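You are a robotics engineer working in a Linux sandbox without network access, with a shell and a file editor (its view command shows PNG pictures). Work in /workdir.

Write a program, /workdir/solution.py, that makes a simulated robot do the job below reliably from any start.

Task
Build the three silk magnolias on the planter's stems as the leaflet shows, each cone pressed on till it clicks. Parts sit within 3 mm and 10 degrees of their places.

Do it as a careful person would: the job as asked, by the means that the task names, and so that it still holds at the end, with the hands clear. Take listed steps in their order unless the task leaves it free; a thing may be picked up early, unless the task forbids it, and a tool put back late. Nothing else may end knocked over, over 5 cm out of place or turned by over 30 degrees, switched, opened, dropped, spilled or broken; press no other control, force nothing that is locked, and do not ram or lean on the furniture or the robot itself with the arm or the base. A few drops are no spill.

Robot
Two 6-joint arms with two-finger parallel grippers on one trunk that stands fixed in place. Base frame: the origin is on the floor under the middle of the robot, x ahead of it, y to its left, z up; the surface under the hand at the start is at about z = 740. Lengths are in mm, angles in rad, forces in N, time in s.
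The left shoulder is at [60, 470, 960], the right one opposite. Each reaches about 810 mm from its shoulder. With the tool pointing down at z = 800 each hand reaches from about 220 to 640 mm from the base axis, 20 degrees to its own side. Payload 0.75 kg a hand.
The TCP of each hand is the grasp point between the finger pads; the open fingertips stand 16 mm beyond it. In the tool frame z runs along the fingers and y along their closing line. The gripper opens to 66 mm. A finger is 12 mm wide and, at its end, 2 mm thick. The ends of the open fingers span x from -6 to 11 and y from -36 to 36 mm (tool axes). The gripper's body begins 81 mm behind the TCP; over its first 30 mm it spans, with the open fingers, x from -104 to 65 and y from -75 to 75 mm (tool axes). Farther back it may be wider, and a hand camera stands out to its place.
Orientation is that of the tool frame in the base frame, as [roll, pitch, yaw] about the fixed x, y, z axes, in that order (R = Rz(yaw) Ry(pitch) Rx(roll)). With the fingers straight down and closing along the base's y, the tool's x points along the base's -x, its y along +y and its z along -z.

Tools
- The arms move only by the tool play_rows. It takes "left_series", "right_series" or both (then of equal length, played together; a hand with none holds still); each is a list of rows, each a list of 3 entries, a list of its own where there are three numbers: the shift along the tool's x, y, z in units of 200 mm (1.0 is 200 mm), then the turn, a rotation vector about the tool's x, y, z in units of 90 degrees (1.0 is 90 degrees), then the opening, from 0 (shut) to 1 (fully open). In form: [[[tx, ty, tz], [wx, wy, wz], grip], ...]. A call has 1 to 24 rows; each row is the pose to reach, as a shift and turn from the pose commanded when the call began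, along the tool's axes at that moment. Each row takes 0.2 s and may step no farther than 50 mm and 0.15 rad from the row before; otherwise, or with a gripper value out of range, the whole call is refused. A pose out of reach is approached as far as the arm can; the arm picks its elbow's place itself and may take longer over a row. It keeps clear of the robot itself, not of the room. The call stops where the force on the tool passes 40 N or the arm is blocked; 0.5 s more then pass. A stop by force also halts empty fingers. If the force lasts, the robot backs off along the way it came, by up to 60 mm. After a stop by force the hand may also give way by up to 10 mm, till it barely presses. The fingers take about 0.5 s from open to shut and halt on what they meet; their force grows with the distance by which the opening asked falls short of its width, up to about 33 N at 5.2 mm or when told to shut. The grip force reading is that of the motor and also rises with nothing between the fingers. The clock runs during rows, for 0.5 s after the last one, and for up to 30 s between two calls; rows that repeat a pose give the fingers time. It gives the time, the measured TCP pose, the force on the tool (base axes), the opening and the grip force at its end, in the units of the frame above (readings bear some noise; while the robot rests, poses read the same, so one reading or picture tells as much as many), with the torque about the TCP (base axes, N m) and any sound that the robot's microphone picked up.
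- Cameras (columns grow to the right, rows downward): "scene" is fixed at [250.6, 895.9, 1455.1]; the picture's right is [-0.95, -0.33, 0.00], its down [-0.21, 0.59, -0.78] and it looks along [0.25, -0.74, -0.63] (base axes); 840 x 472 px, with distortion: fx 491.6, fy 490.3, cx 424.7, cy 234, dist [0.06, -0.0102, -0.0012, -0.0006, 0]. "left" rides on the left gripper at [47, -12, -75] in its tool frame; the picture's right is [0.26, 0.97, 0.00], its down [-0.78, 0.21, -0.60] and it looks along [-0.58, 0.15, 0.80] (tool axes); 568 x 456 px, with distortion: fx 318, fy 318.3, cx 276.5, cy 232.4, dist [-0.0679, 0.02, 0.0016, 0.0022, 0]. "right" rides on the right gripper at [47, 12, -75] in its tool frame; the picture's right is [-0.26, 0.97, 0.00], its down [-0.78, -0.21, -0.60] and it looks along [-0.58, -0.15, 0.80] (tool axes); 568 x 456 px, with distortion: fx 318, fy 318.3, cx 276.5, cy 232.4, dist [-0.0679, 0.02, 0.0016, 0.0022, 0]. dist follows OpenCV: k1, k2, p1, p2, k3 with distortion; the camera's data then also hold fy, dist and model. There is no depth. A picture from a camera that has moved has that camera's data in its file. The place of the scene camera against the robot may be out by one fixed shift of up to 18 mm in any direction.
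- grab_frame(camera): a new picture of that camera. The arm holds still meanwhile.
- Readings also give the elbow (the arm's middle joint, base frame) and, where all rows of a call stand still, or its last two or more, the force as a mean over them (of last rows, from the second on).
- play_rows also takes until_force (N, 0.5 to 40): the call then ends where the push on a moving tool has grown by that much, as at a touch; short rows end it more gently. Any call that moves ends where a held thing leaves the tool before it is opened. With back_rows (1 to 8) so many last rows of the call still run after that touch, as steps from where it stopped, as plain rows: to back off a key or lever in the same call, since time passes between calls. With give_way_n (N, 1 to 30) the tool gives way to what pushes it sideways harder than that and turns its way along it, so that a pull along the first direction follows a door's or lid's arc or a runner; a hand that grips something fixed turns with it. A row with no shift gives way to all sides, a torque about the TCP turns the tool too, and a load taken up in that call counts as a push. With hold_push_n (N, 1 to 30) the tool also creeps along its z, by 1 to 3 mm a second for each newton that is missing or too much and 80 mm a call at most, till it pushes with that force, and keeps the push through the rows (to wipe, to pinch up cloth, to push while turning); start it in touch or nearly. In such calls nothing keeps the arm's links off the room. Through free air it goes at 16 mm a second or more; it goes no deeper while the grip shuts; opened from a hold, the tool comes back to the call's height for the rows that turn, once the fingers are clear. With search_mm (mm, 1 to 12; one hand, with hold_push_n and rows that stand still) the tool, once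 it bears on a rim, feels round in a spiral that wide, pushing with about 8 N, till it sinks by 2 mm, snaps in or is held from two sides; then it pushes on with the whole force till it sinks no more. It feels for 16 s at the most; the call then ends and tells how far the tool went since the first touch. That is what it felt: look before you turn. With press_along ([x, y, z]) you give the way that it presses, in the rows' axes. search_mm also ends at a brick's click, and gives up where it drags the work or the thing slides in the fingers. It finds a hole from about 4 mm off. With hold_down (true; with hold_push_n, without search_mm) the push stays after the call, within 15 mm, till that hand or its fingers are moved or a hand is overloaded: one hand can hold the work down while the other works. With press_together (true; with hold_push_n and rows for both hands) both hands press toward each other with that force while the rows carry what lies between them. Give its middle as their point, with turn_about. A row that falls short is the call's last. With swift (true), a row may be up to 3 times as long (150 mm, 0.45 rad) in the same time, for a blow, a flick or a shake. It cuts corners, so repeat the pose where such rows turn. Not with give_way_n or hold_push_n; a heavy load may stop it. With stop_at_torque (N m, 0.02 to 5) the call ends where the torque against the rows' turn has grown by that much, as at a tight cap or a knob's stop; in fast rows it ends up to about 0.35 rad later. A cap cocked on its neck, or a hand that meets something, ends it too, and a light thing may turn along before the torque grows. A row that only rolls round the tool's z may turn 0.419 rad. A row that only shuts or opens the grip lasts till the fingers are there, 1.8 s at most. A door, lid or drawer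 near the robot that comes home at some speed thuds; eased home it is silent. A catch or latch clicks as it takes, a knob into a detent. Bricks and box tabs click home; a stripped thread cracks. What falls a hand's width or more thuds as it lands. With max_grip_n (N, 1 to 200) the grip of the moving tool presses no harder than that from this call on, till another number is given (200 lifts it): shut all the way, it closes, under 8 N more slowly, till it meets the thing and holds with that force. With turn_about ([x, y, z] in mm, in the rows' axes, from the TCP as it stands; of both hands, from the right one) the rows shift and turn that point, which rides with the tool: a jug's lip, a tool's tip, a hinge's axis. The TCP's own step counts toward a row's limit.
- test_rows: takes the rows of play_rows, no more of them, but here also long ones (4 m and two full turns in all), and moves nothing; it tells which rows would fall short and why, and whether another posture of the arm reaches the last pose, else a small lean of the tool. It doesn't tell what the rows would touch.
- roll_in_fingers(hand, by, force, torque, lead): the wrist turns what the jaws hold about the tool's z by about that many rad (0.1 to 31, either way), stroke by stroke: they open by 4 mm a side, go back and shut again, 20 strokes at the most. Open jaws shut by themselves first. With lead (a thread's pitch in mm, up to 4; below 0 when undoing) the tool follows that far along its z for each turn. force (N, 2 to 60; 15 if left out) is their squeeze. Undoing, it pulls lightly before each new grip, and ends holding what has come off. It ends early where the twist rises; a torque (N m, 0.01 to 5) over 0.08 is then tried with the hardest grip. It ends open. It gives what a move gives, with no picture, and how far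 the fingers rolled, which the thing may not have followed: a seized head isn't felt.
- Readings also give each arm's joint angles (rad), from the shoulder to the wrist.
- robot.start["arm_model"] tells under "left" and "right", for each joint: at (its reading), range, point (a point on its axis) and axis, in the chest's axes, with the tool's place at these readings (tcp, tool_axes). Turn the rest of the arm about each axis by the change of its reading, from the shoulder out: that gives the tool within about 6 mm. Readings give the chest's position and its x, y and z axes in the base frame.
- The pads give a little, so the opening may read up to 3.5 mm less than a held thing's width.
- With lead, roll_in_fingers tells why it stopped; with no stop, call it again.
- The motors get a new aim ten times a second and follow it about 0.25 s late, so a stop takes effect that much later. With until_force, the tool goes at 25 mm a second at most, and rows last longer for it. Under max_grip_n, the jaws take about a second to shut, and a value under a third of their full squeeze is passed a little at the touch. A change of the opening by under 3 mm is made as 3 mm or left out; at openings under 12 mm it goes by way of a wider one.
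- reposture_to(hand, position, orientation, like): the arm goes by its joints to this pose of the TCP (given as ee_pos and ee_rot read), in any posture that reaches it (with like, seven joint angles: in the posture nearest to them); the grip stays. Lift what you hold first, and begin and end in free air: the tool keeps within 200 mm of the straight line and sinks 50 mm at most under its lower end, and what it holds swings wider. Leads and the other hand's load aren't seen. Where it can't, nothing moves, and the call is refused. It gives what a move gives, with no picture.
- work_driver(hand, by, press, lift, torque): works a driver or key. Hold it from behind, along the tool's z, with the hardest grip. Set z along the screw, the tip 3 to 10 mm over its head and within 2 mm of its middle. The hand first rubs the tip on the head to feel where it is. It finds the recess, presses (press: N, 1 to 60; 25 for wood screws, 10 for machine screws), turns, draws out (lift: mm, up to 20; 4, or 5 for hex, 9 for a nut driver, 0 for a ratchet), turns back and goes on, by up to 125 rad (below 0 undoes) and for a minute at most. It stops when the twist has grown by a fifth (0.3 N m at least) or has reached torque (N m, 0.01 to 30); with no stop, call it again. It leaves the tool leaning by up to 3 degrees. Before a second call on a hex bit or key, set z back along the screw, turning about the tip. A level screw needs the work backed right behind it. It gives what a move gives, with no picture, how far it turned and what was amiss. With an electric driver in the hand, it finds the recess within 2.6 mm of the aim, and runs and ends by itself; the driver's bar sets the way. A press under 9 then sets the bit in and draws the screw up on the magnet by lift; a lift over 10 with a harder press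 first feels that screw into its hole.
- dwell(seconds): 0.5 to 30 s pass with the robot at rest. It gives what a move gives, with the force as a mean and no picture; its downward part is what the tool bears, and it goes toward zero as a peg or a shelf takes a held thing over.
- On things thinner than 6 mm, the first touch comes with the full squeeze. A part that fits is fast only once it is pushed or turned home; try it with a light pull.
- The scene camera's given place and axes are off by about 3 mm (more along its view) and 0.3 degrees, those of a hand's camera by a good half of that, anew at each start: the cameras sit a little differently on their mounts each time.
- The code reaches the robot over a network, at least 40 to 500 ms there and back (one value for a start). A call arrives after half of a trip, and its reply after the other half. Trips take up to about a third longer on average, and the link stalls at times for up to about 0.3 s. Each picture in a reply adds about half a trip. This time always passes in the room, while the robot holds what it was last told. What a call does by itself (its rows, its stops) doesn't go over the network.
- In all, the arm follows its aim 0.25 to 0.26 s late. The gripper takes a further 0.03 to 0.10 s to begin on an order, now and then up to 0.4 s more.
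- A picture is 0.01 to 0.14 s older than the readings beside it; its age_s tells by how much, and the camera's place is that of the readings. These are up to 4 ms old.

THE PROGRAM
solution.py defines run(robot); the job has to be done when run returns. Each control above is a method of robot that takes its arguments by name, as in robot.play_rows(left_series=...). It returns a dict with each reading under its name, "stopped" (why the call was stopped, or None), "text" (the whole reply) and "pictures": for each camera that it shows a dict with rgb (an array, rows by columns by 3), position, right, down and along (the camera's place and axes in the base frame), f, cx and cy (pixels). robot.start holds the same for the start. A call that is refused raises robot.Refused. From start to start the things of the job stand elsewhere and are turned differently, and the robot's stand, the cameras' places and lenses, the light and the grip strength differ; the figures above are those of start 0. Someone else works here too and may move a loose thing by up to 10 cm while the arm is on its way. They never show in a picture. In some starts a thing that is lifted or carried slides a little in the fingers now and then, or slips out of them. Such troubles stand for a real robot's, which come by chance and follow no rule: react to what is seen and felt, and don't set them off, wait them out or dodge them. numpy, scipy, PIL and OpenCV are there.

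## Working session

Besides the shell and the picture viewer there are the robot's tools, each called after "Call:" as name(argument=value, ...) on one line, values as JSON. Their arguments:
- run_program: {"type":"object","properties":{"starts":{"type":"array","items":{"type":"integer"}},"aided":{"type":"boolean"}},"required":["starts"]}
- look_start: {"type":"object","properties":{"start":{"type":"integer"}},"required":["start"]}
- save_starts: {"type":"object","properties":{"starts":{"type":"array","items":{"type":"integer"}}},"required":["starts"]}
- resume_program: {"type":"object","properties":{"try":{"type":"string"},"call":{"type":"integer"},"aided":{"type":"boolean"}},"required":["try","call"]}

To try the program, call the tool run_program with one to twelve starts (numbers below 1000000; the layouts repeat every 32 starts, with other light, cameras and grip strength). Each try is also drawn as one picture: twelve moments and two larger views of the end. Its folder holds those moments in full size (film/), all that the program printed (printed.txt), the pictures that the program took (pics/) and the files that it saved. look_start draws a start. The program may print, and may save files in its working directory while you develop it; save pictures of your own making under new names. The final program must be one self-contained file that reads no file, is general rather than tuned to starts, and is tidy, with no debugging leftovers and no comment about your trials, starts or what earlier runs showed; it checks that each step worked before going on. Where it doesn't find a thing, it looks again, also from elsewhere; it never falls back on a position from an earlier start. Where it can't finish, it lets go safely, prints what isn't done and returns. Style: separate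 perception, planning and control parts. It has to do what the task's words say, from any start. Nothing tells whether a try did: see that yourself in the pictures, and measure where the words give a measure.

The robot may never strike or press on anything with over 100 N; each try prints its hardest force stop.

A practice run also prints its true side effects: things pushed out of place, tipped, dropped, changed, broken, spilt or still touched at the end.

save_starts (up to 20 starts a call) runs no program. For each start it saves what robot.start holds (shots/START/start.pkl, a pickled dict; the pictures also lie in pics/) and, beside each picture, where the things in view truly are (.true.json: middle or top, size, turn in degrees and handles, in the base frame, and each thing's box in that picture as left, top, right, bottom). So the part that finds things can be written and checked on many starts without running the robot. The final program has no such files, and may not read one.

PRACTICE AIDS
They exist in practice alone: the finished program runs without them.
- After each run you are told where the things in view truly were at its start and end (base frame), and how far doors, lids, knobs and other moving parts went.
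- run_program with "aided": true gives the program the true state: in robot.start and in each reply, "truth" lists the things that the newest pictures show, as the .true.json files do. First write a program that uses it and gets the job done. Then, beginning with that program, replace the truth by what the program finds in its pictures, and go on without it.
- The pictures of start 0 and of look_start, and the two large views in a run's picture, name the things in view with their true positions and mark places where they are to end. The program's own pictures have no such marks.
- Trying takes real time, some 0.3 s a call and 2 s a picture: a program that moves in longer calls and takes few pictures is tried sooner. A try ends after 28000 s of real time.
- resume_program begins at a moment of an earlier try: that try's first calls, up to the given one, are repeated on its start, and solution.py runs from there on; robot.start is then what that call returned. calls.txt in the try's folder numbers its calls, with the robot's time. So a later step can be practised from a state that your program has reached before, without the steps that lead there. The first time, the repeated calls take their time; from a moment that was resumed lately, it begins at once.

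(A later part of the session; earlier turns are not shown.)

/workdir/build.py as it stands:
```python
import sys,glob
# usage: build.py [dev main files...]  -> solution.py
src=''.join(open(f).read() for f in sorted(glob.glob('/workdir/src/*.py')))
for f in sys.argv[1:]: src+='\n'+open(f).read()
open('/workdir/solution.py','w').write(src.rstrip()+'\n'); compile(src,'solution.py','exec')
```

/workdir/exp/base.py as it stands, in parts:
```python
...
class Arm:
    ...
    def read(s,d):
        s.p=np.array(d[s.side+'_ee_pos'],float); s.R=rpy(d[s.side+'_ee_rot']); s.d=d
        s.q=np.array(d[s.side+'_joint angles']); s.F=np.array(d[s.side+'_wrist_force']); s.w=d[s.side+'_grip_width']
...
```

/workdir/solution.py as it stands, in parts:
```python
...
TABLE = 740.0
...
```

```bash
    def tip(self, stem):
        return self.scene.planter.tip(stem) + self.pin_errors.get(stem, 0.0)

    def carry_out(self, move):
        self.move = move
        if move.stem is not None and move.part.kind is CONE:
            self.sight_pin(move)
        self.take(move)
        if move.stem is None:
            self.lay(move.goal)
        elif move.part.kind is CONE:
            self.press_on(move.stem, move.goal)
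        else:
            self.thread(move.stem, move.goal)

    # ---- moving about

    def approach(self, position, axes, narrowest):
        """Brings the empty hand to a pose, with the fingers as wide open as there is room for."""
        goal, room = self.arm.posture(position, axes), Room(self.scene)
        roomy = [width for width in (50.0, 38.0) if room.clearance(self.arm.mount.chain, goal[None], width)[0] > 4]
        self.arm.travel(room, goal, max([narrowest, *roomy]))

    def withdraw(self):
        """Lifts the hand straight out from among the things."""
        position, axes = self.arm.pose
        if position[2] < self.clear_height - 5:
            self.arm.slide(np.r_[position[:2], self.clear_height], axes, free=False)
        self.clear_height = 0.0

    def park(self):
        self.withdraw()
        goal = lookout(self.arm.side, *REST)
        if abs(self.arm.q - goal).max() > 0.15:
            self.arm.travel(Room(self.scene), goal, FULL_OPENING)

    # ---- on the table

    def take(self, move):
        arm, part = self.arm, move.part
        opening = opening_for(part.kind, move.azimuth)
        position, axes = grasp_pose(part, move.azimuth, move.tilt)
        self.approach(position + UP * HOVER, axes, opening)
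        self.confirm(part)
        position, axes = grasp_pose(part, move.azimuth, move.tilt)
        self.clear_height = position[2] + HOVER
        arm.slide(position + UP * 14, axes, opening=opening)
        arm.slide(position, axes, step=5, free=False)
        arm.trim(PAD, position + axes @ PAD, 1.2, 1.2, 3)
        arm.grip(0.0)
        if not self.grips(part.kind):
            arm.grip(opening)
            raise Trouble(f"the fingers missed the {part}")
        self.scene.loose.remove(part)
        self.hold = Hold.of(part, *arm.pose).centred()
        self.withdraw()
        self.inspect()

    def confirm(self, part):
        """Measures a part afresh from just over it."""
        view, known = self.arm.look(), len(self.scene.loose)
        found = refind(view, part)
        if found is None:
            self.scene.forget(part)
            raise Trouble(f"the {part} isn't where it was")
        shift, twist = found.middle - part.middle, wrap(found.yaw - part.yaw)
        part.origin, part.axes = found.origin, found.axes
        self.scene.forget_gone(view, but=part)
        if np.linalg.norm(shift) > 5 or abs(twist) > deg(15) or len(self.scene.loose) < known:
            self.move = None
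            raise Trouble(f"the {part} or its neighbours lie otherwise than planned")

    def grips(self, kind):
        return kind.width - 4.5 < self.arm.width < kind.width + 2.5

    def inspect(self):
        """Measures how the part sits in the fingers; returns the picture."""
        part = self.hold.part
        if not self.grips(part.kind):
            raise Trouble(f"the {part} has slipped")
        view = self.arm.look()
        hold = fit_hold(view, self.hold)
        if hold is None:
            raise Trouble(f"the {part} doesn't sit well in the fingers")
        self.hold = hold
        if part.kind.lobes:
            twist, match = find_turn([view], hold.part_at(*view.hand))
            if match > 0.3:
                self.hold = replace(hold, axes=hold.axes @ rot_z(twist))
        return view

    def carry(self, origin, axes):
        """Brings the held part through the air to a pose."""
        goal = self.arm.posture(*self.hold.hand_pose(origin, axes))
        self.arm.travel(Room(self.scene), goal, load=self.hold.balls())

    def lay(self, goal):
        arm, part = self.arm, self.hold.part
        self.carry(goal.origin + UP * HOVER, goal.axes)
        self.clear_height = arm.pose[0][2]
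        arm.slide(*self.hold.hand_pose(goal.origin + UP * 10, goal.axes))
        self.lower(goal.origin, goal.axes)
        laid = Part.lying(part.kind, part.pink, self.held.middle, self.held.yaw)
        self.release()
        self.scene.loose.append(replace(laid, relays=part.relays + 1))
        self.withdraw()

    def lower(self, origin, axes):
        """Lowers the held part till it rests at its place; returns how far above that it stays."""
        for beyond in (1.0, 3.5, 6.0):
            self.arm.slide(*self.hold.hand_pose(origin - UP * beyond, axes), step=5, free=False)
            if self.held.origin[2] < origin[2] + 1:
                break
        return self.held.origin[2] - origin[2]

    def release(self):
        kind, self.hold = self.hold.part.kind, None
        self.arm.grip(opening_for(kind))

    # ---- on the stems

    def sight_pin(self, move):
        """Measures a pin with the empty hand, from where the cone will be held over it."""
        hold = Hold.of(move.part, *grasp_pose(move.part, move.azimuth, move.tilt))
        self.approach(*hold.hand_pose(self.tip(move.stem) + UP * PIN_HOVER, move.goal.axes), 38.0)
        tip = find_pin_over_stamens(self.arm.look(), self.tip(move.stem))
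        if tip is None:
            raise PinLost("a pin doesn't show in its stamen ring")
        self.pin_errors[move.stem] = tip - self.scene.planter.tip(move.stem)

    def line_up(self, tip, axes):
        target = tip + UP * self.PIN_GAP
        position, tool = self.hold.hand_pose(target, axes)
        if np.linalg.norm(position - self.arm.pose[0]) > 3.5:
            self.arm.slide(position, tool, step=5, free=False)
        self.arm.trim(self.hold.origin, target, 0.6, 1.4, 5)

    def aim(self, stem, axes):
        """Lines the held part's hole up with the pin that shows through it."""
        for _ in range(3):
            self.line_up(self.tip(stem), axes)
            below = self.held.origin - UP * self.PIN_GAP
            seen = find_pin_through_hole(self.arm.look(), np.r_[below[:2], self.tip(stem)[2]])
            if seen is None:
                return False
            self.pin_errors[stem] = seen - self.scene.planter.tip(stem)
            if np.linalg.norm((seen - self.held.origin)[:2]) < 0.9:
                break
        return True

    def enter(self, stem, axes):
        """Sets the held part's hole over the pin's tip, feeling round a little if it won't go on."""
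        self.carry(self.tip(stem) + UP * PIN_HOVER, axes)
        self.clear_height = self.arm.pose[0][2]
        self.inspect()
        if self.hold.part.kind is not CONE and not self.aim(stem, axes) and not self.scene.planter.confirmed:
            raise PinLost("a pin doesn't show through the hole")
        for offset in (np.zeros(3), *circle(5) * 1.6):
            self.line_up(self.tip(stem) + offset, axes)
            for depth in (self.PIN_GAP + 6, 4):
                self.arm.sink(depth)
                if self.held.origin[2] < self.tip(stem)[2] - 4:
                    return
            self.arm.slide(*self.hold.hand_pose(self.tip(stem) + UP * 8, axes), step=5, free=False)
            self.inspect()
        raise PinLost(f"the {self.hold.part} won't go onto the pin")

    def thread(self, stem, goal):
        self.enter(stem, goal.axes)
        seat = np.r_[self.tip(stem)[:2], goal.origin[2]]
        if self.lower(seat, goal.axes) > 4.5:
            raise Trouble(f"the {goal} sticks on the pin")
        before, placed, hold = self.arm.look(), self.held, self.hold
        self.release()
        self.scene.planter.layers[stem] += 1
        self.scene.planter.confirmed = False
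        if goal.kind.lobes:
            self.straighten(hold, before, seat, goal)
        self.withdraw()

    def straighten(self, hold, before, seat, goal):
        """Sees whether the leaves or petals spun as they were let go, and turns them back."""
        arm, period = self.arm, 2 * np.pi / goal.kind.lobes
        for _ in range(4):
            placed = hold.part_at(*before.hand)
            error = wrap(placed.yaw + find_release_turn(before, arm.look(), placed) - goal.yaw, period)
            if abs(error) < self.TURN_TOLERANCE:
                return
            position, axes = arm.pose
            hold = Hold.of(Part(goal.kind, goal.pink, seat, rot_z(goal.yaw + error)), position, axes)

            def swung(angle):
                return seat + rot_z(angle) @ (position - seat), rot_z(angle) @ axes

            def ease(start):
                q = np.array([arm.mount.chain.inverse(*swung(angle)) for angle in (start, start - error)])
                gap = Room(self.scene, without_stem=self.move.stem).clearance(arm.mount.chain, np.nan_to_num(q), arm.width)
                return min(joint_margin(q).min() / 0.02, gap.min()) - 5 * abs(start)

            start = max((0.0, error / 2, error), key=ease)
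            if start:
                arm.slide(*swung(start), step=6, free=False)
            arm.grip(0.0)
            hold = Hold.of(Part(goal.kind, goal.pink, seat, rot_z(goal.yaw + error)), *arm.pose)
            self.hold = hold
            arm.slide(*hold.hand_pose(seat + UP * 3, goal.axes), step=4, free=False)
            self.lower(seat, goal.axes)
            before = arm.look()
            self.release()

    def press_on(self, stem, goal):
        """Sets the cone on the pin and presses ever harder till it clicks."""
        arm = self.arm
        self.enter(stem, goal.axes)
        arm.heard.clear()
        try:
            for force in self.PRESSES:
                arm.push(-UP * force)
                if "snap" in "".join(arm.heard):
                    break
            arm.push(np.zeros(3))
        except Stopped:
            pass
        if "snap" not in "".join(arm.heard):
            raise Trouble("the cone didn't click")
        self.scene.planter.layers[stem] += 1
        self.scene.planter.confirmed = False
        self.release()
        self.withdraw()

    # ---- the planter

    def shift(self, shift):
        """Takes most of the planter's weight by its middle pin, and slides it."""
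        arm, planter = self.arm, self.scene.planter
        start = planter.tip(0) - UP * Shift.DEPTH
        end = Planter(shift.pose).tip(0) - UP * Shift.DEPTH
        axes = rot_z(shift.pose[2] - planter.pose[2]) @ shift.axes
        position = start - shift.axes @ PAD
        self.move = None
        self.approach(position + UP * Shift.HOVER, shift.axes, 20.0)
        self.clear_height = position[2] + Shift.HOVER
        arm.slide(position, shift.axes, step=6, opening=20.0)
        arm.trim(PAD, start, 1.0, 2.0, 3)
        arm.grip(0.0)
        try:
            if not 3 < arm.width < 8:
                raise PinLost("the fingers missed the middle pin")
            for force in (5.5, 11.0):
                arm.push(UP * force)
            arm.slide(end - axes @ PAD, axes, step=4, free=False)
            short = (end - arm.pose[0] - arm.pose[1] @ PAD) * [1, 1, 0]
            arm.slide(end + 1.5 * short / max(np.linalg.norm(short) / 12, 1) - axes @ PAD, axes, step=4, free=False)
            position, axes = arm.pose
            arm.slide(np.r_[position[:2], (end - axes @ PAD)[2]], axes, free=False)
            for force in (5.5, 0.0):
                arm.push(UP * force)
        finally:
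            arm.grip(20.0)
        planter.pose = np.r_[(arm.pose[0] + arm.pose[1] @ PAD)[:2], shift.pose[2]]
        self.withdraw()
E
cat > src/70_job.py <<'E'


# =============================================================================
# Control: the job
# =============================================================================

class Job:
    MOST_TROUBLES = 25
    MOST_STEPS = 70
    MOST_SHIFTS = 4

    def __init__(self, robot):
        self.scene = Scene()
        self.arms = {side: Arm(robot, side) for side in SIDES}
        self.hands = {side: Hand(arm, self.scene) for side, arm in self.arms.items()}
        self.lookouts = None
        self.planter_in_doubt = False
        self.shifts = 0

    @property
    def chains(self):
        return {side: arm.mount.chain for side, arm in self.arms.items()}

    def use(self, side):
        """The hand that is to work; the other one is parked."""
        for other in SIDES:
            if other != side:
                self.hands[other].park()
        return self.hands[side]

    # ---- looking

    def survey(self):
        """Looks over the table with each hand, calibrates the arms, and finds the planter and the parts."""
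        views = {}
        for side, arm in self.arms.items():
            arm.anchor()
            arm.glide([lookout(side, *REST)], 1.5, FULL_OPENING)
        for side, arm in self.arms.items():
            views[side] = []
            for values in SURVEY:
                arm.glide([lookout(side, *values)], 1.2)
                views[side].append(arm.look())
            arm.glide([lookout(side, 400, 25, 1080, -120, -25), lookout(side, *REST)], 1.5)
            balance_colours(arm.mount, views[side])
        sightings = Sightings(views["left"] + views["right"])
        calibrate([arm.mount for arm in self.arms.values()], sightings)
        self.lookouts = Lookouts({side: views[side][0] for side in SIDES})
        self.scene.planter = find_planter(sightings.views)
        if self.scene.planter is None:
            raise Trouble("the planter is not to be seen")
        for view in sightings.views:
            self.scene.ground.add_view(view, self.scene.planter)
        self.scene.note_parts(sightings.parts())
        self.seek_parts(sightings)

    def look_at(self, points, weights, eyes):
        """Takes the picture that shows most of the points, from none of the places in `eyes`."""
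        side, posture, seen, eye = self.lookouts.best(self.scene, points, weights, eyes)
        eyes.append(eye)
        self.use(side).withdraw()
        self.arms[side].travel(Room(self.scene), posture, FULL_OPENING)
        view = self.arms[side].look()
        self.scene.ground.add_view(view, self.scene.planter)
        self.scene.forget_gone(view)
        return view, seen

    def seek_parts(self, sightings, pictures=10):
        """Looks where the table has been seen least, till no part is missing."""
        ground, eyes = self.scene.ground, []
        for _ in range(pictures):
            for place in sightings.unconfirmed(self.scene.loose):
                ground.doubt(place, 20, 40.0)
            if not self.scene.missing():
                return
            points, weights = ground.wanted_points()
            sightings.add(self.look_at(points, weights, eyes)[0])
            self.scene.note_parts(sightings.parts())

    def measure_planter(self):
        """Measures the planter afresh, with all that lies round it."""
        scene, eyes, sightings = self.scene, [], Sightings()
        points = scene.planter.foot + level_grid((-180, -75), (181, 76), 30.0, Planter.SOIL[2]).reshape(-1, 3) @ scene.planter.axes.T
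        weights = np.ones(len(points))
        for count in range(10):
            view, seen = self.look_at(points, weights, eyes)
            weights[seen] *= 0.5
            sightings.add(view)
            planter = find_planter(sightings.views, scene.planter) if count >= 3 else None
            if planter:
                scene.planter = replace(planter, confirmed=True)
                scene.note_parts(sightings.parts())
                for hand in self.hands.values():
                    hand.pin_errors.clear()
                self.planter_in_doubt = False
                return
        raise Trouble("the planter is not to be seen")

    # ---- working

    def work(self):
        troubles, known_missing = 0, self.scene.missing()
        for _ in range(self.MOST_STEPS):
            hand = None
            try:
                self.recover()
                if self.planter_in_doubt:
                    self.measure_planter()
                if self.scene.missing() - known_missing:
                    self.seek_parts(Sightings())
                known_missing = self.scene.missing()
                step = Strategy(self.scene, self.chains).next_step(self.shifts < self.MOST_SHIFTS)
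                if step is None:
                    return
                hand = self.use(step.side)
                if isinstance(step, Shift):
                    self.shifts += 1
                    self.planter_in_doubt = True
                    hand.shift(step)
                else:
                    hand.carry_out(step)
            except Trouble as trouble:
                print(trouble)
                troubles += 1
                self.planter_in_doubt |= isinstance(trouble, PinLost)
                if hand and hand.move:
                    hand.move.part.mishaps.append(hand.move)
                if troubles > self.MOST_TROUBLES:
                    return

    def recover(self):
        """Frees the hands after a step that went wrong: whatever they still hold is laid down."""
        for hand in self.hands.values():
            if hand.hold and hand.arm.width < hand.hold.part.kind.width - 6:
                self.scene.ground.doubt(hand.held.middle, 150, 10.0)
                hand.release()
            hand.withdraw()
            if hand.hold:
                move = Planner(self.scene, self.chains).set_down(hand.move)
                if move is None:
                    raise Trouble(f"there is no place to lay the {hand.hold.part}")
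                hand.lay(move.goal)

    def finish(self):
        self.recover()
        for hand in self.hands.values():
            hand.park()
        for stem in STEMS:
            wanted = self.scene.planter.wanted(stem)
            if wanted:
                print(f"Not done: stem {stem + 2} still lacks:", ", ".join(map(str, wanted)))


def run(robot):
    job = Job(robot)
    job.survey()
    job.work()
    job.finish()
E
python3 - <<'E'
s=open('src/30_parts.py').read()
s=s.replace('''    def slid(self, shift, pitch):''','''    def centred(self):
        """The hold once the closing fingers have pushed the part to their middle, and a cone into line."""
        lengthwise = unit(self.axes[:, 2] * [1, 0, 1])
        axes = rot_vec(np.cross(self.axes[:, 2], lengthwise)) @ self.axes
        middle = (self.origin + self.axes[:, 2] * self.part.kind.hub / 2) * [1, 0, 1]
        return Hold(self.part, middle - axes[:, 2] * self.part.kind.hub / 2, axes)

    def slid(self, shift, pitch):''')
s=s.replace('''    def parts(self):
        """The parts on which''','''    def unconfirmed(self, parts):
        """Where pictures not asked about before seem to show a part other than the given ones."""
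        places = [hole.place for hole in self.holes if hole.view in self.unasked]
        places += [view.camera.at_height(pixel, TABLE + 8) for view, pixel in self.spots if view in self.unasked]
        self.unasked = []
        return [place for place in places
                if all(np.linalg.norm((place - part.middle)[:2]) > max(part.kind.radius, 15) for part in parts)]

    def parts(self):
        """The parts on which''')
s=s.replace("self.views, self.holes, self.spots = [], [], []","self.views, self.unasked, self.holes, self.spots = [], [], [], []")
s=s.replace('''        """Takes in a picture, and returns the places where it seems to show a part."""
        holes, spots = find_holes(view), find_green_spots(view)
        self.views.append(view)
        self.holes.extend(holes)
        self.spots.extend((view, view.camera.project(spot)) for spot in spots)
        return [hole.place for hole in holes] + spots
''','''        self.views.append(view)
        self.unasked.append(view)
        self.holes.extend(find_holes(view))
        self.spots.extend((view, view.camera.project(spot)) for spot in find_green_spots(view))
''')
s+='''

def find_release_turn(before, after, part):
    """How far the pictures show a part turned after it was let go on its pin."""
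    spin, match = find_spin(before, after, part)
    return spin if match > 0.35 else find_turn([after], part)[0]
'''
open('src/30_parts.py','w').write(s)
s=open('src/32_planter.py').read()
s=s.replace('''dict.fromkeys(STEMS, 0))
''','''dict.fromkeys(STEMS, 0))
    confirmed: bool = False     # measured afresh since the last part went on
''')
open('src/32_planter.py','w').write(s)
s=open('src/40_scene.py').read()
s=s.replace('''    def forget_gone(self, view):''','''    def forget_gone(self, view, but=None):''').replace("            if good_sight(view.camera.origin, part.middle) and is_gone","            if part is not but and good_sight(view.camera.origin, part.middle) and is_gone")
s=s.replace('''    def add_blocks(self''','''    def wanted_points(self):
        """Points all over the table, and how much each wants another look."""
        weights = cv2.blur(self.unseen * (self.height < TABLE + 100), (5, 5))
        return self.grid[2::5, 2::5].reshape(-1, 3), weights[2::5, 2::5].ravel()

    def add_blocks(self''')
open('src/40_scene.py','w').write(s)
s=open('src/52_moves.py').read()
s=s.replace('''        return costs + (TILTS[:, None] / deg(40)) ** 4 + sum''','''        if part.kind is CONE:
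            costs += np.where(abs(wrap(AZIMUTHS, np.pi)) < deg(16), 20 * np.sin(AZIMUTHS) ** 2, np.inf)
        return costs + (TILTS[:, None] / deg(40)) ** 4 + sum''')
s=s.replace('''        if part.kind is CONE:
            taking = taking + 6 * np.sin(AZIMUTHS) ** 2 + 6 * np.sin(2 * AZIMUTHS) ** 2
''','')
s=s.replace("opening_for(part.kind, 1.0)","opening_for(part.kind)")
s=s.replace('''def opening_for(kind, azimuth=0.0):
    return kind.width + SLACK + (10 * abs(np.sin(azimuth)) if kind is CONE else 0)
''','''def opening_for(kind):
    return kind.width + (11.0 if kind is CONE else 8.0)
''').replace('''SLACK = 8.0         # the fingers' opening beyond a part's width
''','')
s=s.replace('''    def move_for(self''','''    def set_down(self, move):
        """The move that lays down the part which was taken for another move; or None."""
        return self.relay(move.part, taking=np.where(move.distances() < 0.5, 0.0, np.inf))

    def move_for(self''')
open('src/52_moves.py','w').write(s)
s=open('src/62_hand.py').read()
s=s.replace("opening_for(part.kind, move.azimuth)","opening_for(part.kind)")
open('src/62_hand.py','w').write(s)
E
cat > exp/rec.py <<'E'
import pickle as _pickle, traceback as _tb
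np.set_printoptions(precision=2,suppress=True,linewidth=200)
class Rec:
    """dev only: logs every call"""
    def __init__(s,robot): s._r=robot; s.start=robot.start; s.Refused=robot.Refused; s.log=[('start',{},s.strip(robot.start))]; s.truth=None
    def strip(s,d): return {**d,'pictures':{c:{k:v for k,v in p.items() if k!='rgb'} for c,p in d.get('pictures',{}).items()}}
    def __getattr__(s,name):
        f=getattr(s._r,name)
        def g(**k):
            try: d=f(**k)
            except s.Refused as e: s.log.append((name,k,{'refused':str(e)})); raise
            s.log.append((name,k,s.strip(d)))
            if name=='grab_frame': s.truth=d.get('truth')
            else: s.t=d.get('t')
            if d.get('stopped') or d.get('heard'): note('EVENT',d.get('stopped'),d.get('heard'))
            return d
        return g
    def dump(s): _pickle.dump(s.log,open('log.pkl','wb'))
_R=None; _J=None; _S={}
def note(*a): open('notes.txt','a').write('%d %.0f '%(len(_R.log)-1,getattr(_R,'t',0) or 0)+' '.join(map(str,a))+'\n')
def _wrap(owner,name,after=None,before=None):
    g=globals(); f=g[name] if owner is None else getattr(owner,name)
    def w(*a,**k):
        if before: before(*a,**k)
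        r=f(*a,**k)
        if after: after(r,*a,**k)
        return r
    g.__setitem__(name,w) if owner is None else setattr(owner,name,w)
def _near(p):
    T=[t for t in (_R.truth or []) if p.kind.name in t['name']]
    if not T: return ''
    t=min(T,key=lambda t:np.linalg.norm(t['centre']-p.middle))
    return 'TRUE d%s yaw%.0f tilt%s'%(np.round(t['centre']-p.middle),np.degrees(wrap(deg(t['yaw'])-p.yaw,2*np.pi/(p.kind.lobes or 1))),t['tilt'])
def _state():
    _S[len(_R.log)-1]=dict(errors={s:a.mount.errors.copy() for s,a in _J.arms.items()},planter=(_J.scene.planter.pose.copy(),dict(_J.scene.planter.layers)),loose=[(p.kind.name,p.pink,p.origin,p.axes) for p in _J.scene.loose],wood=np.packbits(_J.scene.ground.wood),known=np.packbits(_J.scene.ground.known))
_H={}
def _fh(r,v,h):
    _H[len(_R.log)-1]=(h.part.kind.name,h.part.pink,h.origin,h.axes)
    note('  hold',None if r is None else (np.round(r.origin+r.axes[:,2]*r.part.kind.hub/2-h.origin-h.axes[:,2]*h.part.kind.hub/2,1),'%.1f'%np.degrees(log_rot(r.axes@h.axes.T)[1])),'w',_J.arms[v.mount.side].width,_near((r or h).part_at(*v.hand)))
_wrap(None,'fit_hold',_fh)
_wrap(None,'refind',lambda r,v,p:note('  refind',r and (np.round(r.middle-p.middle,1)[:2],'%.0f'%np.degrees(wrap(r.yaw-p.yaw))),_near(r or p)))
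_wrap(None,'find_pin_through_hole',lambda r,v,e:note('  pin',None if r is None else np.round(r-e,1)[:2]))
_wrap(None,'find_pin_over_stamens',lambda r,v,e:note('  pinS',None if r is None else np.round(r-e,1)[:2]))
_wrap(None,'find_release_turn',lambda r,b,a,p:note('  turn %.0f'%np.degrees(r),'spin %.0f (%.2f)'%(np.degrees(find_spin(b,a,p)[0]),find_spin(b,a,p)[1]),'colour %.0f (%.2f)'%(np.degrees(find_turn([a],p)[0]),find_turn([a],p)[1]),_near(p)))
_wrap(None,'calibrate',lambda r,*a:note('calibrated',len(r),np.percentile(r,[50,90])))
_wrap(None,'find_planter',lambda r,v,b=None:note('planter',len(v),r and r.pose,r and r.fit(v).found,r and '%.2f'%r.fit(v).share,[(t['centre'],t['yaw'],t['tilt']) for t in _R.truth or [] if t['name']=='stem planter']))
_wrap(Hand,'carry_out',None,lambda h,m:(_state(),note('MOVE',m.part,np.round(m.part.middle[:2]),m.side,np.degrees([m.azimuth,m.tilt]),'->',m.stem if m.stem is not None else np.round(m.goal.middle[:2]),'%.1f'%m.cost)))
_wrap(Hand,'shift',lambda r,h,s:note('  shifted',h.scene.planter.pose),lambda h,s:(_state(),note('SHIFT',s.side,h.scene.planter.pose,s.pose)))
_wrap(Hand,'lower',lambda r,h,o,a:note('  lower',np.round(h.held.origin-o,1)))
_wrap(Hand,'enter',lambda r,h,s,a:note('  entered',np.round(h.held.origin-h.tip(s),1),'pinerr',h.pin_errors.get(s)))
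_wrap(Arm,'sink',lambda r,a,d:note('  sink',np.round(_J.hands[a.side].held.origin-_J.hands[a.side].tip(_J.hands[a.side].move.stem),1)))
_wrap(Arm,'push',lambda r,a,f:note('  push',f[2],np.round(a.pose[0]+a.pose[1]@PAD,1),a.reply[a.side+'_wrist_force']))
_wrap(Job,'look_at',lambda r,j,*a:note('look',r[0].mount.side,np.round(r[0].camera.origin),'missing',[(k.name,p,n) for (k,p),n in j.scene.missing().items()]))
_print=print
def print(*a): note('PRINT',*a); _print(len(_R.log)-1,*a)
def _job(r,j,robot):
    global _J; _J=j
_wrap(Job,'__init__',_job)
_run=run
def run(robot):
    global _R
    _R=Rec(robot)
    try: _run(_R); note('END')
    except Exception: note('CRASH',_tb.format_exc()); raise
    finally: _R.dump(); _pickle.dump((_S,_H),open('state.pkl','wb'))
E
python3 build.py exp/rec.py && wc -l solution.py && export OMP_NUM_THREADS=1 OPENBLAS_NUM_THREADS=1 && cat > t2.py <<'E'
exec(open('dev.py').read())
L,M,V=load('012_start19'); G=Sightings(V[:18]); calibrate(list(M.values()),G)
S=Scene(find_planter(V[:18]))
for v in G.views: S.ground.add_view(v,S.planter)
S.note_parts(G.parts()); print(S.missing().values(),np.array(G.unconfirmed(S.loose)))
t=time.time(); K=Lookouts({'left':V[0],'right':V[9]}); print(time.time()-t,{s:len(q) for s,q in K.postures.items()})
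p,w=S.ground.wanted_points(); t=time.time(); r=K.best(S,p,w,[]); print(time.time()-t,r[0],r[1],r[2].sum(),r[3])
print([ (t['name'],t['centre']) for t in truth(19) if min(np.linalg.norm(x.middle-t['centre']) for x in S.loose)>15])
im=np.clip(S.ground.unseen*255,0,255).astype(np.uint8)[::-1,::-1]; m=np.zeros_like(im); m[S.ground.cells(p[r[2]])]=255
save('a',cv2.resize(tile([im,m[::-1,::-1],np.clip(S.ground.height-740,0,100)[::-1,::-1]*2.5,S.ground.level[::-1,::-1]*255],2),None,fx=2.5,fy=2.5,interpolation=0))
E
python3 t2.py
```

```text
2330 solution.py
dict_values([1, 1, 1]) [[ 464.33 -260.75  752.  ]
 [ 688.98 -177.    752.  ]
 [ 333.29 -201.19  752.  ]]
0.3811323642730713 {'left': 1092, 'right': 1092}
1.047621250152588 left [-1.5   0.69  0.91  0.68  1.35  1.8 ] 147 [ 214.42  -80.73 1080.55]
[('stem planter', [443.0, 90.0, 847.0]), ('leaf pair', [657.0, 321.0, 746.0]), ('narrow petal ring', [494.0, -128.0, 756.0]), ('leaf pair', [609.0, 23.0, 746.0]), ('narrow petal ring', [701.0, -158.0, 756.0]), ('leaf pair', [478.0, -249.0, 746.0]), ('narrow petal ring', [347.0, -192.0, 756.0]), ('flower cone', [615.0, 218.0, 748.0]), ('flower cone', [582.0, 116.0, 748.0])]
```

View /workdir/v/a.png

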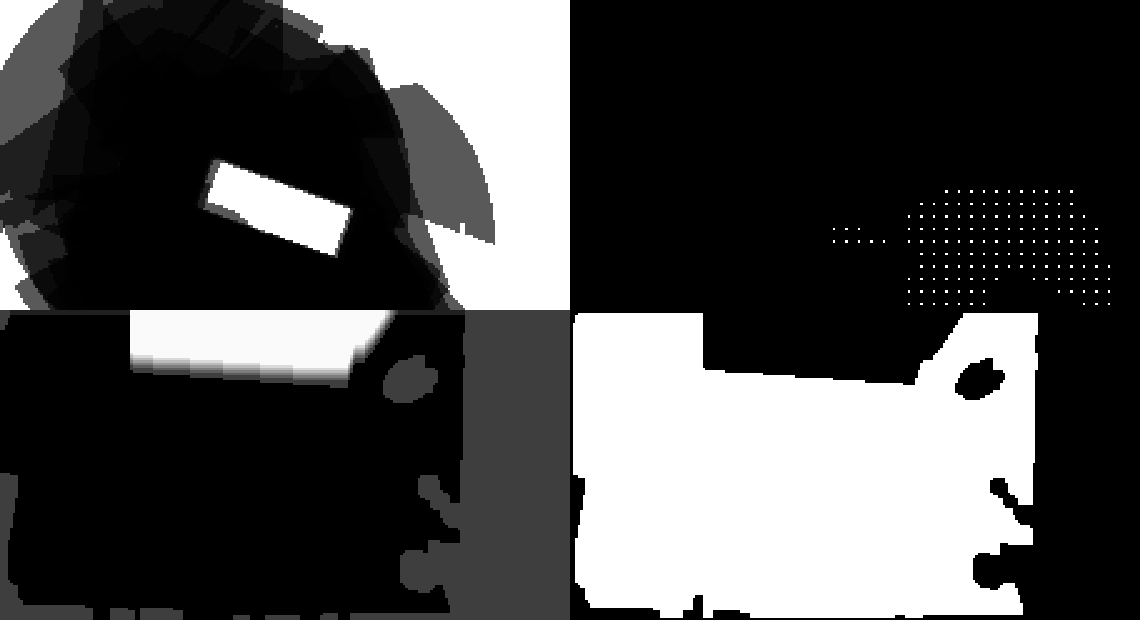

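```bash
cd /workdir && python3 - <<'E'
s=open('src/40_scene.py').read()
s=s.replace('''        weights = cv2.blur(self.unseen * (self.height < TABLE + 100), (5, 5))
''','''        on_table = (ndimage.distance_transform_edt(~self.wood) * self.STEP < 55) & (self.height < TABLE + 100)
        weights = cv2.blur(self.unseen * np.where(on_table, 1.0, 0.02), (5, 5))
''')
open('src/40_scene.py','w').write(s)
E
wc -l src/*; python3 build.py exp/rec.py; python3 -m pyflakes solution.py 2>&1 | head
```

```text
    15 src/00_head.py
   129 src/10_kinematics.py
   305 src/20_camera.py
   345 src/30_parts.py
   122 src/32_planter.py
    53 src/35_calibrate.py
   139 src/40_scene.py
    84 src/50_room.py
   204 src/52_moves.py
   143 src/54_strategy.py
    52 src/56_lookouts.py
   228 src/60_arm.py
   288 src/62_hand.py
   158 src/70_job.py
  2265 total
python3.13: No module named pyflakes
```

Call:
run_program(starts=[1,7,21,25], aided=true)

```text
start 1: the program crashed; ended at 707 s after 468 calls; force stops 0; side effects: mg stamens is still touched; picture: runs/015_start1/film.png
truly, at the start (base frame, mm): stem planter middle [547.0, 29.0, 847.0], turned -120.0 degrees; leaf pair middle [559.0, 224.0, 746.0], turned -5.0 degrees; wide petal ring middle [333.0, 315.0, 751.0], turned -77.0 degrees; narrow petal ring middle [449.0, -382.0, 756.0], turned -101.0 degrees; stamen ring middle [325.0, 68.0, 745.0], turned -176.0 degrees; leaf pair middle [541.0, -196.0, 746.0], turned 43.0 degrees; wide petal ring middle [337.0, 181.0, 751.0], turned 2.0 degrees; narrow petal ring middle [563.0, -438.0, 756.0], turned -66.0 degrees; stamen ring middle [321.0, -50.0, 745.0], turned -170.0 degrees; leaf pair middle [599.0, -322.0, 746.0], turned -35.0 degrees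; wide petal ring middle [510.0, 339.0, 751.0], turned -89.0 degrees; narrow petal ring middle [320.0, -226.0, 756.0], turned 48.0 degrees; stamen ring middle [441.0, 234.0, 745.0], turned 51.0 degrees; flower cone middle [414.0, -273.0, 748.0], turned -46.0 degrees; flower cone middle [380.0, -123.0, 748.0], turned 64.0 degrees; flower cone middle [376.0, 41.0, 748.0], turned -155.0 degrees
truly, at the end (base frame, mm): stem planter middle [548.0, 29.0, 847.0], turned -120.0 degrees; leaf pair middle [610.0, 136.0, 861.0], turned 60.0 degrees; wide petal ring middle [609.0, 137.0, 878.0], turned 116.0 degrees; narrow petal ring middle [485.0, -77.0, 895.0], turned 120.0 degrees; stamen ring middle [486.0, -78.0, 896.0], turned -155.0 degrees; leaf pair middle [486.0, -79.0, 861.0], turned 60.0 degrees; wide petal ring middle [546.0, 29.0, 923.0], turned 180.0 degrees; narrow petal ring middle [549.0, 30.0, 940.0], turned 59.0 degrees; stamen ring middle [545.0, 35.0, 960.0], turned -95.0 degrees; leaf pair middle [548.0, 29.0, 906.0], turned 62.0 degrees; wide petal ring middle [487.0, -79.0, 878.0], turned -2.0 degrees; narrow petal ring middle [610.0, 137.0, 895.0], turned 62.0 degrees; stamen ring middle [610.0, 136.0, 896.0], turned -123.0 degrees; flower cone middle [414.0, -273.0, 748.0], turned -46.0 degrees; flower cone middle [380.0, -123.0, 748.0], turned 64.0 degrees; flower cone middle [376.0, 41.0, 748.0], turned -155.0 degrees
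440 the left arm was stopped: out of reach
468 a pin doesn't show through the hole
468 a line is out of the left arm's reach
468 a line is out of the left arm's reach
468 a line is out of the left arm's reach
468 a line is out of the left arm's reach
468 a line is out of the left arm's reach
468 a line is out of the left arm's reach
468 a line is out of the left arm's reach
468 a line is out of the left arm's reach
468 a line is out of the left arm's reach
468 a line is out of the left arm's reach
468 a line is out of the left arm's reach
468 a line is out of the left arm's reach
468 a line is out of the left arm's reach
468 a line is out of the left arm's reach
468 a line is out of the left arm's reach
468 a line is out of the left arm's reach
468 a line is out of the left arm's reach
468 a line is out of the left arm's reach
468 a line is out of the left arm's reach
468 a line is out of the left arm's reach
468 a line is out of the left arm's reach
468 a line is out of the left arm's reach
468 a line is out of the left arm's reach
468 a line is out of the left arm's reach
Traceback (most recent call last):
  File "solution.py", line 2329, in run
    try: _run(_R); note('END')
         ~~~~^^^^
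  File "solution.py", line 2265, in run
    job.finish()
    ~~~~~~~~~~^^
  File "solution.py", line 2252, in finish
    self.recover()
    ~~~~~~~~~~~~^^
  File "solution.py", line 2244, in recover
    hand.withdraw()
    ~~~~~~~~~~~~~^^
  File "solution.py", line 1874, in withdraw
    self.arm.slide(np.r_[position[:2], self.clear_height], axes, free=False)
    ~~~~~~~~~~~~~~^^^^^^^^^^^^^^^^^^^^^^^^^^^^^^^^^^^^^^^^^^^^^^^^^^^^^^^^^^
  File "solution.py", line 1795, in slide
    raise Trouble(f"a line is out of the {self.side} arm's reach")
<run_path>.Trouble: a line is out of the left arm's reach

start 7: the program ran to its end; ended at 1248 s after 780 calls; force stops 0; side effects: none; picture: runs/015_start7/film.png
truly, at the start (base frame, mm): stem planter middle [518.0, 29.0, 847.0], turned -156.0 degrees; leaf pair middle [587.0, 243.0, 746.0], turned 121.0 degrees; wide petal ring middle [324.0, 452.0, 751.0], turned 6.0 degrees; narrow petal ring middle [461.0, -341.0, 756.0], turned 170.0 degrees; stamen ring middle [303.0, 201.0, 745.0], turned 156.0 degrees; leaf pair middle [605.0, -150.0, 746.0], turned 8.0 degrees; wide petal ring middle [381.0, 307.0, 751.0], turned -67.0 degrees; narrow petal ring middle [336.0, -129.0, 756.0], turned 163.0 degrees; stamen ring middle [276.0, 8.0, 745.0], turned 25.0 degrees; leaf pair middle [673.0, -242.0, 746.0], turned -26.0 degrees; wide petal ring middle [680.0, 433.0, 751.0], turned 33.0 degrees; narrow petal ring middle [305.0, 94.0, 756.0], turned -113.0 degrees; stamen ring middle [379.0, -241.0, 745.0], turned -173.0 degrees; flower cone middle [471.0, -162.0, 748.0], turned -144.0 degrees; flower cone middle [464.0, -249.0, 748.0], turned -106.0 degrees; flower cone middle [466.0, -99.0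, 748.0], turned -175.0 degrees
truly, at the end (base frame, mm): stem planter middle [518.0, 29.0, 847.0], turned -156.0 degrees; leaf pair middle [631.0, 80.0, 861.0], turned 25.0 degrees; wide petal ring middle [404.0, -20.0, 878.0], turned 143.0 degrees; narrow petal ring middle [461.0, -341.0, 756.0], turned 170.0 degrees; stamen ring middle [405.0, -21.0, 896.0], turned -20.0 degrees; leaf pair middle [405.0, -21.0, 861.0], turned 24.0 degrees; wide petal ring middle [518.0, 31.0, 923.0], turned 83.0 degrees; narrow petal ring middle [518.0, 31.0, 940.0], turned 83.0 degrees; stamen ring middle [519.0, 29.0, 941.0], turned -87.0 degrees; leaf pair middle [519.0, 30.0, 906.0], turned 22.0 degrees; wide petal ring middle [633.0, 80.0, 878.0], turned 23.0 degrees; narrow petal ring middle [404.0, -22.0, 895.0], turned -157.0 degrees; stamen ring middle [379.0, -241.0, 745.0], turned -173.0 degrees; flower cone middle [471.0, -162.0, 748.0], turned -144.0 degrees; flower cone middle [405.0, -21.0, 914.0], turned 154.0 degrees; flower cone middle [518.0, 29.0, 959.0], turned -96.0 degrees
276 the wide petal ring won't go onto the pin
370 the wide petal ring won't go onto the pin
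460 the wide petal ring won't go onto the pin
633 the left arm was stopped: out of reach
637 the left arm was stopped: out of reach
641 the left arm was stopped: out of reach
645 the left arm was stopped: out of reach
713 the cone isn't where it was
780 Not done: stem 3 still lacks: narrow petal ring, stamen ring, cone

start 21: the program crashed; ended at 2144 s after 1423 calls; force stops 1, the hardest at 40 N; side effects: mg heart is still touched; picture: runs/015_start21/film.png
truly, at the start (base frame, mm): stem planter middle [536.0, 74.0, 847.0], turned -93.0 degrees; leaf pair middle [606.0, 299.0, 746.0], turned -40.0 degrees; wide petal ring middle [398.0, 428.0, 751.0], turned -98.0 degrees; narrow petal ring middle [325.0, -276.0, 756.0], turned -95.0 degrees; stamen ring middle [335.0, 57.0, 745.0], turned 82.0 degrees; leaf pair middle [645.0, 43.0, 746.0], turned -102.0 degrees; wide petal ring middle [370.0, 230.0, 751.0], turned -132.0 degrees; narrow petal ring middle [568.0, -261.0, 756.0], turned 93.0 degrees; stamen ring middle [288.0, -129.0, 745.0], turned 64.0 degrees; leaf pair middle [410.0, -261.0, 746.0], turned -90.0 degrees; wide petal ring middle [545.0, 435.0, 751.0], turned -95.0 degrees; narrow petal ring middle [371.0, -128.0, 756.0], turned 154.0 degrees; stamen ring middle [317.0, 110.0, 745.0], turned -97.0 degrees; flower cone middle [405.0, -2.0, 748.0], turned -38.0 degrees; flower cone middle [713.0, -190.0, 748.0], turned 5.0 degrees; flower cone middle [544.0, -109.0, 748.0], turned -36.0 degrees
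truly, at the end (base frame, mm): stem planter middle [462.0, 88.0, 847.0], turned -126.0 degrees; leaf pair middle [462.0, 87.0, 906.0], turned 52.0 degrees; wide petal ring middle [390.0, -12.0, 878.0], turned 64.0 degrees; narrow petal ring middle [390.0, -12.0, 895.0], turned 63.0 degrees; stamen ring middle [462.0, 87.0, 941.0], turned 136.0 degrees; leaf pair middle [534.0, 189.0, 861.0], turned -124.0 degrees; wide petal ring middle [463.0, 89.0, 923.0], turned 52.0 degrees; narrow petal ring middle [461.0, 88.0, 940.0], turned 172.0 degrees; stamen ring middle [390.0, -13.0, 896.0], turned -23.0 degrees; wide petal ring middle [533.0, 190.0, 879.0], turned 114.0 degrees; narrow petal ring middle [533.0, 187.0, 895.0], turned -123.0 degrees; stamen ring middle [534.0, 189.0, 896.0], turned -52.0 degrees; flower cone middle [534.0, 189.0, 914.0], turned 49.0 degrees; flower cone middle [457.0, 86.0, 961.0], turned 132.0 degrees; flower cone middle [390.0, -13.0, 915.0], turned -124.0 degrees; folded green t-shirt middle [420.0, 635.0, 771.0], turned -89.0 degrees
dule>
  File "solution.py", line 2329, in run
    try: _run(_R); note('END')
         ~~~~^^^^
  File "solution.py", line 2264, in run
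    job.work()
    ~~~~~~~~^^
  File "solution.py", line 2228, in work
    hand.carry_out(step)
    ~~~~~~~~~~~~~~^^^^^^
  File "solution.py", line 2291, in w
    r=f(*a,**k)
  File "solution.py", line 1858, in carry_out
    self.press_on(move.stem, move.goal)
    ~~~~~~~~~~~~~^^^^^^^^^^^^^^^^^^^^^^
  File "solution.py", line 2060, in press_on
    self.enter(stem, goal.axes)
    ~~~~~~~~~~^^^^^^^^^^^^^^^^^
  File "solution.py", line 2291, in w
    r=f(*a,**k)
  File "solution.py", line 2005, in enter
    self.line_up(self.tip(stem) + offset, axes)
    ~~~~~~~~~~~~^^^^^^^^^^^^^^^^^^^^^^^^^^^^^^^
  File "solution.py", line 1982, in line_up
    self.arm.trim(self.hold.origin, target, 0.6, 1.4, 5)
    ~~~~~~~~~~~~~^^^^^^^^^^^^^^^^^^^^^^^^^^^^^^^^^^^^^^^
  File "solution.py", line 1814, in trim
    self.follow([self.q + 0.9 * step], free=False)
    ~~~~~~~~~~~^^^^^^^^^^^^^^^^^^^^^^^^^^^^^^^^^^^
  File "solution.py", line 1732, in follow
    self.play(commands + commands[-1:], opening, swift)
    ~~~~~~~~~^^^^^^^^^^^^^^^^^^^^^^^^^^^^^^^^^^^^^^^^^^
  File "solution.py", line 1685, in play
    commands = self._subdivide(commands, 3 if swift else 1)
  File "solution.py", line 1708, in _subdivide
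    while (np.divide(self._span(out[-1], command, count), stretch) > (49, 0.147)).any():
                     ~~~~~~~~~~^^^^^^^^^^^^^^^^^^^^^^^^^
  File "solution.py", line 1702, in _span
    np.linalg.norm(log_rot(np.swapaxes(axes[:-1], 1, 2) @ axes[1:]), axis=1).max())
                   ~~~~~~~^^^^^^^^^^^^^^^^^^^^^^^^^^^^^^^^^^^^^^^^^
  File "solution.py", line 72, in log_rot
    return Rotation.from_matrix(matrix).as_rotvec()
           ~~~~~~~~~~~~~~~~~~~~^^^^^^^^
  File "scipy/spatial/transform/_rotation.pyx", line 1159, in scipy.spatial.transform._rotation.Rotation.from_matrix
    u, s, vh = gufunc(a, signature=signature)
               ~~~~~~^^^^^^^^^^^^^^^^^^^^^^^^
    raise LinAlgError("SVD did not converge")
numpy.linalg.LinAlgError: SVD did not converge

start 25: the program ran to its end; ended at 1914 s after 1191 calls; force stops 0; side effects: none; picture: runs/015_start25/film.png
truly, at the start (base frame, mm): stem planter middle [469.0, 27.0, 847.0], turned 139.0 degrees; leaf pair middle [539.0, 276.0, 746.0], turned -176.0 degrees; wide petal ring middle [358.0, 383.0, 751.0], turned -80.0 degrees; narrow petal ring middle [387.0, -322.0, 756.0], turned -97.0 degrees; stamen ring middle [572.0, 205.0, 745.0], turned -151.0 degrees; leaf pair middle [504.0, -170.0, 746.0], turned 147.0 degrees; wide petal ring middle [372.0, 241.0, 751.0], turned -49.0 degrees; narrow petal ring middle [511.0, -298.0, 756.0], turned -13.0 degrees; stamen ring middle [306.0, 70.0, 745.0], turned 93.0 degrees; leaf pair middle [699.0, -261.0, 746.0], turned -16.0 degrees; wide petal ring middle [489.0, 397.0, 751.0], turned -94.0 degrees; narrow petal ring middle [370.0, -206.0, 756.0], turned 119.0 degrees; stamen ring middle [277.0, 123.0, 745.0], turned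 18.0 degrees; flower cone middle [298.0, -300.0, 748.0], turned 120.0 degrees; flower cone middle [262.0, 45.0, 748.0], turned -142.0 degrees; flower cone middle [291.0, -7.0, 748.0], turned 38.0 degrees
truly, at the end (base frame, mm): stem planter middle [469.0, 27.0, 847.0], turned 139.0 degrees; leaf pair middle [375.0, 109.0, 861.0], turned 138.0 degrees; wide petal ring middle [375.0, 110.0, 878.0], turned 79.0 degrees; narrow petal ring middle [375.0, 110.0, 895.0], turned 79.0 degrees; stamen ring middle [375.0, 108.0, 896.0], turned 180.0 degrees; leaf pair middle [562.0, -54.0, 861.0], turned 138.0 degrees; wide petal ring middle [468.0, 29.0, 923.0], turned 87.0 degrees; narrow petal ring middle [467.0, 28.0, 940.0], turned 137.0 degrees; stamen ring middle [469.0, 27.0, 941.0], turned 58.0 degrees; leaf pair middle [468.0, 27.0, 906.0], turned -38.0 degrees; wide petal ring middle [563.0, -55.0, 878.0], turned -42.0 degrees; narrow petal ring middle [562.0, -55.0, 895.0], turned -99.0 degrees; stamen ring middle [562.0, -54.0, 896.0], turned 36.0 degrees; flower cone middle [375.0, 108.0, 914.0], turned 174.0 degrees; flower cone middle [262.0, 45.0, 748.0], turned -142.0 degrees; flower cone middle [562.0, -54.0, 914.0], turned -73.0 degrees
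243 the narrow petal ring isn't where it was
366 the right arm was stopped: out of reach
370 the right arm was stopped: out of reach
374 the right arm was stopped: out of reach
377 the right arm was stopped: out of reach
381 the right arm was stopped: out of reach
385 the right arm was stopped: out of reach
389 the right arm was stopped: out of reach
409 a pin doesn't show through the hole
509 the stamen ring won't go onto the pin
617 the stamen ring won't go onto the pin
716 the stamen ring won't go onto the pin
747 the right arm was stopped: stopped in row 18 (right hand): the held thing left the tool; the commanded pose is now the measured one
762 the fingers missed the stamen ring
771 the fingers missed the middle pin
792 the fingers missed the middle pin
813 the fingers missed the middle pin
834 the fingers missed the middle pin
852 the right arm was stopped: out of reach
857 the left arm was stopped: out of reach
948 a pin doesn't show through the hole
1038 the stamen ring won't go onto the pin
1171 the right arm was stopped: out of reach
1177 the left arm was stopped: out of reach
1183 the right arm was stopped: out of reach
1189 the left arm was stopped: out of reach
1191 Not done: stem 2 still lacks: cone
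```

```bash
cd /workdir && cut -c1-170 runs/015_start1/notes.txt | grep -v "a line is out" | sed -n '1,45p;128,175p'
```

```text
42 60 calibrated 69 [0.12 0.24]
42 60 planter 18 [549.11  30.46   1.05] 1319 0.86 [([547.0, 29.0, 847.0], -120.0, 0)]
42 60 MOVE leaf pair [ 543. -194.] right [ 5. 25.] -> -1 0.6
44 74   refind (array([-0.3, -0.1]), '1') TRUE d[-2. -2.  0.] yaw-1 tilt0
52 84   hold (array([-1.3,  0.3, -0.4]), '0.0') w 12.3 TRUE d[-2. -2.  0.] yaw3 tilt1
54 88   hold (array([-0.4,  0.1,  0.3]), '1.1') w 12.5 TRUE d[-2. -1.  1.] yaw-0 tilt5
61 95   pin [0.6 0.4]
62 97   sink [-0.5 -0.8 -5.5]
62 97   entered [-0.5 -0.8 -5.5] pinerr [-0.38 -0.08  0.  ]
64 102   lower [ 0.3 -0.   0.1]
67 103   turn 0 spin 0 (0.47) colour 1 (0.90) TRUE d[-1. -1. -0.] yaw1 tilt0
69 110 MOVE leaf pair [560. 226.] left [290.  25.] -> 1 0.7
71 114   refind (array([-0.3, -0.5]), '-1') TRUE d[-1. -2.  0.] yaw1 tilt0
79 124   hold (array([ 0.1,  0.4, -0.3]), '-0.3') w 12.0 TRUE d[-1. -2.  1.] yaw-0 tilt0
83 137   hold (array([ 0. ,  0. , -0.1]), '0.1') w 12.0 TRUE d[-1. -1.  0.] yaw1 tilt1
88 142   pin [-0.2 -0. ]
89 144   sink [ 1.2 -0.1 -1.3]
90 146   sink [ 1.   0.2 -2.1]
92 147   hold (array([-0.1, -0. ,  0.1]), '-0.0') w 12.0 TRUE d[-1. -2.  1.] yaw1 tilt1
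99 156   sink [ 0.2  0.1 -8.9]
99 156   entered [ 0.2  0.1 -8.9] pinerr [-0.48 -0.11  0.  ]
101 160   lower [ 0.4 -0.5 -0.2]
104 162   turn 0 spin 0 (0.76) colour 0 (0.97) TRUE d[-1. -1.  0.] yaw1 tilt0
106 170 MOVE leaf pair [ 601. -320.] right [335.  40.] -> 0 3.2
108 173   refind (array([-0.2,  0.5]), '0') TRUE d[-2. -3.  0.] yaw0 tilt0
114 181   hold (array([ 1. ,  0.3, -1. ]), '1.1') w 12.0 TRUE d[-2. -2. -0.] yaw-1 tilt3
117 189   hold (array([-0. ,  0.1,  0. ]), '-0.4') w 12.0 TRUE d[-2. -2. -1.] yaw1 tilt2
123 196   pin [-0.2  0.4]
124 197   sink [ 1.8  0.8 -0.5]
125 199   sink [ 1.5  1.1 -0.5]
127 200   hold (array([ 0.1,  0. , -0.1]), '0.1') w 12.0 TRUE d[-1. -2. -0.] yaw1 tilt2
131 206   sink [ 1.4  0.4 -1.3]
132 208   sink [ 1.1  0.5 -2. ]
134 209   hold (array([-0.1, -0.1,  0.2]), '-0.2') w 12.0 TRUE d[-2. -1. -1.] yaw1 tilt2
140 216   sink [ 2.2  2.8 -0.2]
141 218   sink [ 2.3  3.3 -0.2]
143 219   hold (array([ 0. ,  0. , -0.1]), '-0.2') w 12.0 TRUE d[-2. -1. -1.] yaw1 tilt2
145 222   sink [-1.   0.6 -2.3]
146 224   sink [-0.6  0.3 -5.2]
146 224   entered [-0.6  0.3 -5.2] pinerr [0.31 0.29 0.  ]
147 227   lower [-0.1 -0.5  0.6]
150 228   turn 0 spin 0 (0.49) colour 0 (0.90) TRUE d[-2. -2. -1.] yaw1 tilt0
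152 236 MOVE wide petal ring [334. 318.] left [170.  25.] -> 1 0.5
154 239   refind (array([ 0.2, -0. ]), '1') TRUE d[-1. -3.  5.] yaw-1 tilt0
161 248   hold (array([-0.3,  0.4, -0.6]), '0.1') w 12.7 TRUE d[-1. -3.  6.] yaw-1 tilt0
430 647   entered [-0.5 -0.6 -5.1] pinerr [ 0.38 -0.35  0.  ]
433 651   lower [0.9 1.  1. ]
437 658 MOVE stamen ring [322. -49.] left [330.  30.] -> 0 1.0
439 663   refind (array([ 0. , -0.3]), '0') TRUE d[-1. -1.  0.] yaw-170 tilt0
440 664 PRINT the left arm was stopped: out of reach
441 666 MOVE stamen ring [322. -49.] left [265.  30.] -> 0 1.0
443 671   refind (array([0.2, 0.3]), '0') TRUE d[-2. -1.  0.] yaw-170 tilt0
451 681   hold (array([ 0.7,  0.2, -0.6]), '-0.1') w 21.4 TRUE d[-2. -1. -0.] yaw-170 tilt0
455 695   hold (array([-0.6,  0.1,  0.8]), '0.9') w 21.1 TRUE d[-1. -1. -1.] yaw-166 tilt2
462 702   pin [ 1.8 -1.2]
468 707   pin None
468 707 PRINT a pin doesn't show through the hole
468 707 CRASH Traceback (most recent call last):
  File "solution.py", line 2329, in run
    try: _run(_R); note('END')
         ~~~~^^^^
  File "solution.py", line 2265, in run
    job.finish()
    ~~~~~~~~~~^^
  File "solution.py", line 2252, in finish
    self.recover()
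    ~~~~~~~~~~~~^^
  File "solution.py", line 2244, in recover
    hand.withdraw()
    ~~~~~~~~~~~~~^^
  File "solution.py", line 1874, in withdraw
    self.arm.slide(np.r_[position[:2], self.clear_height], axes, free=False)
    ~~~~~~~~~~~~~~^^^^^^^^^^^^^^^^^^^^^^^^^^^^^^^^^^^^^^^^^^^^^^^^^^^^^^^^^^
  File "solution.py", line 1795, in slide
```

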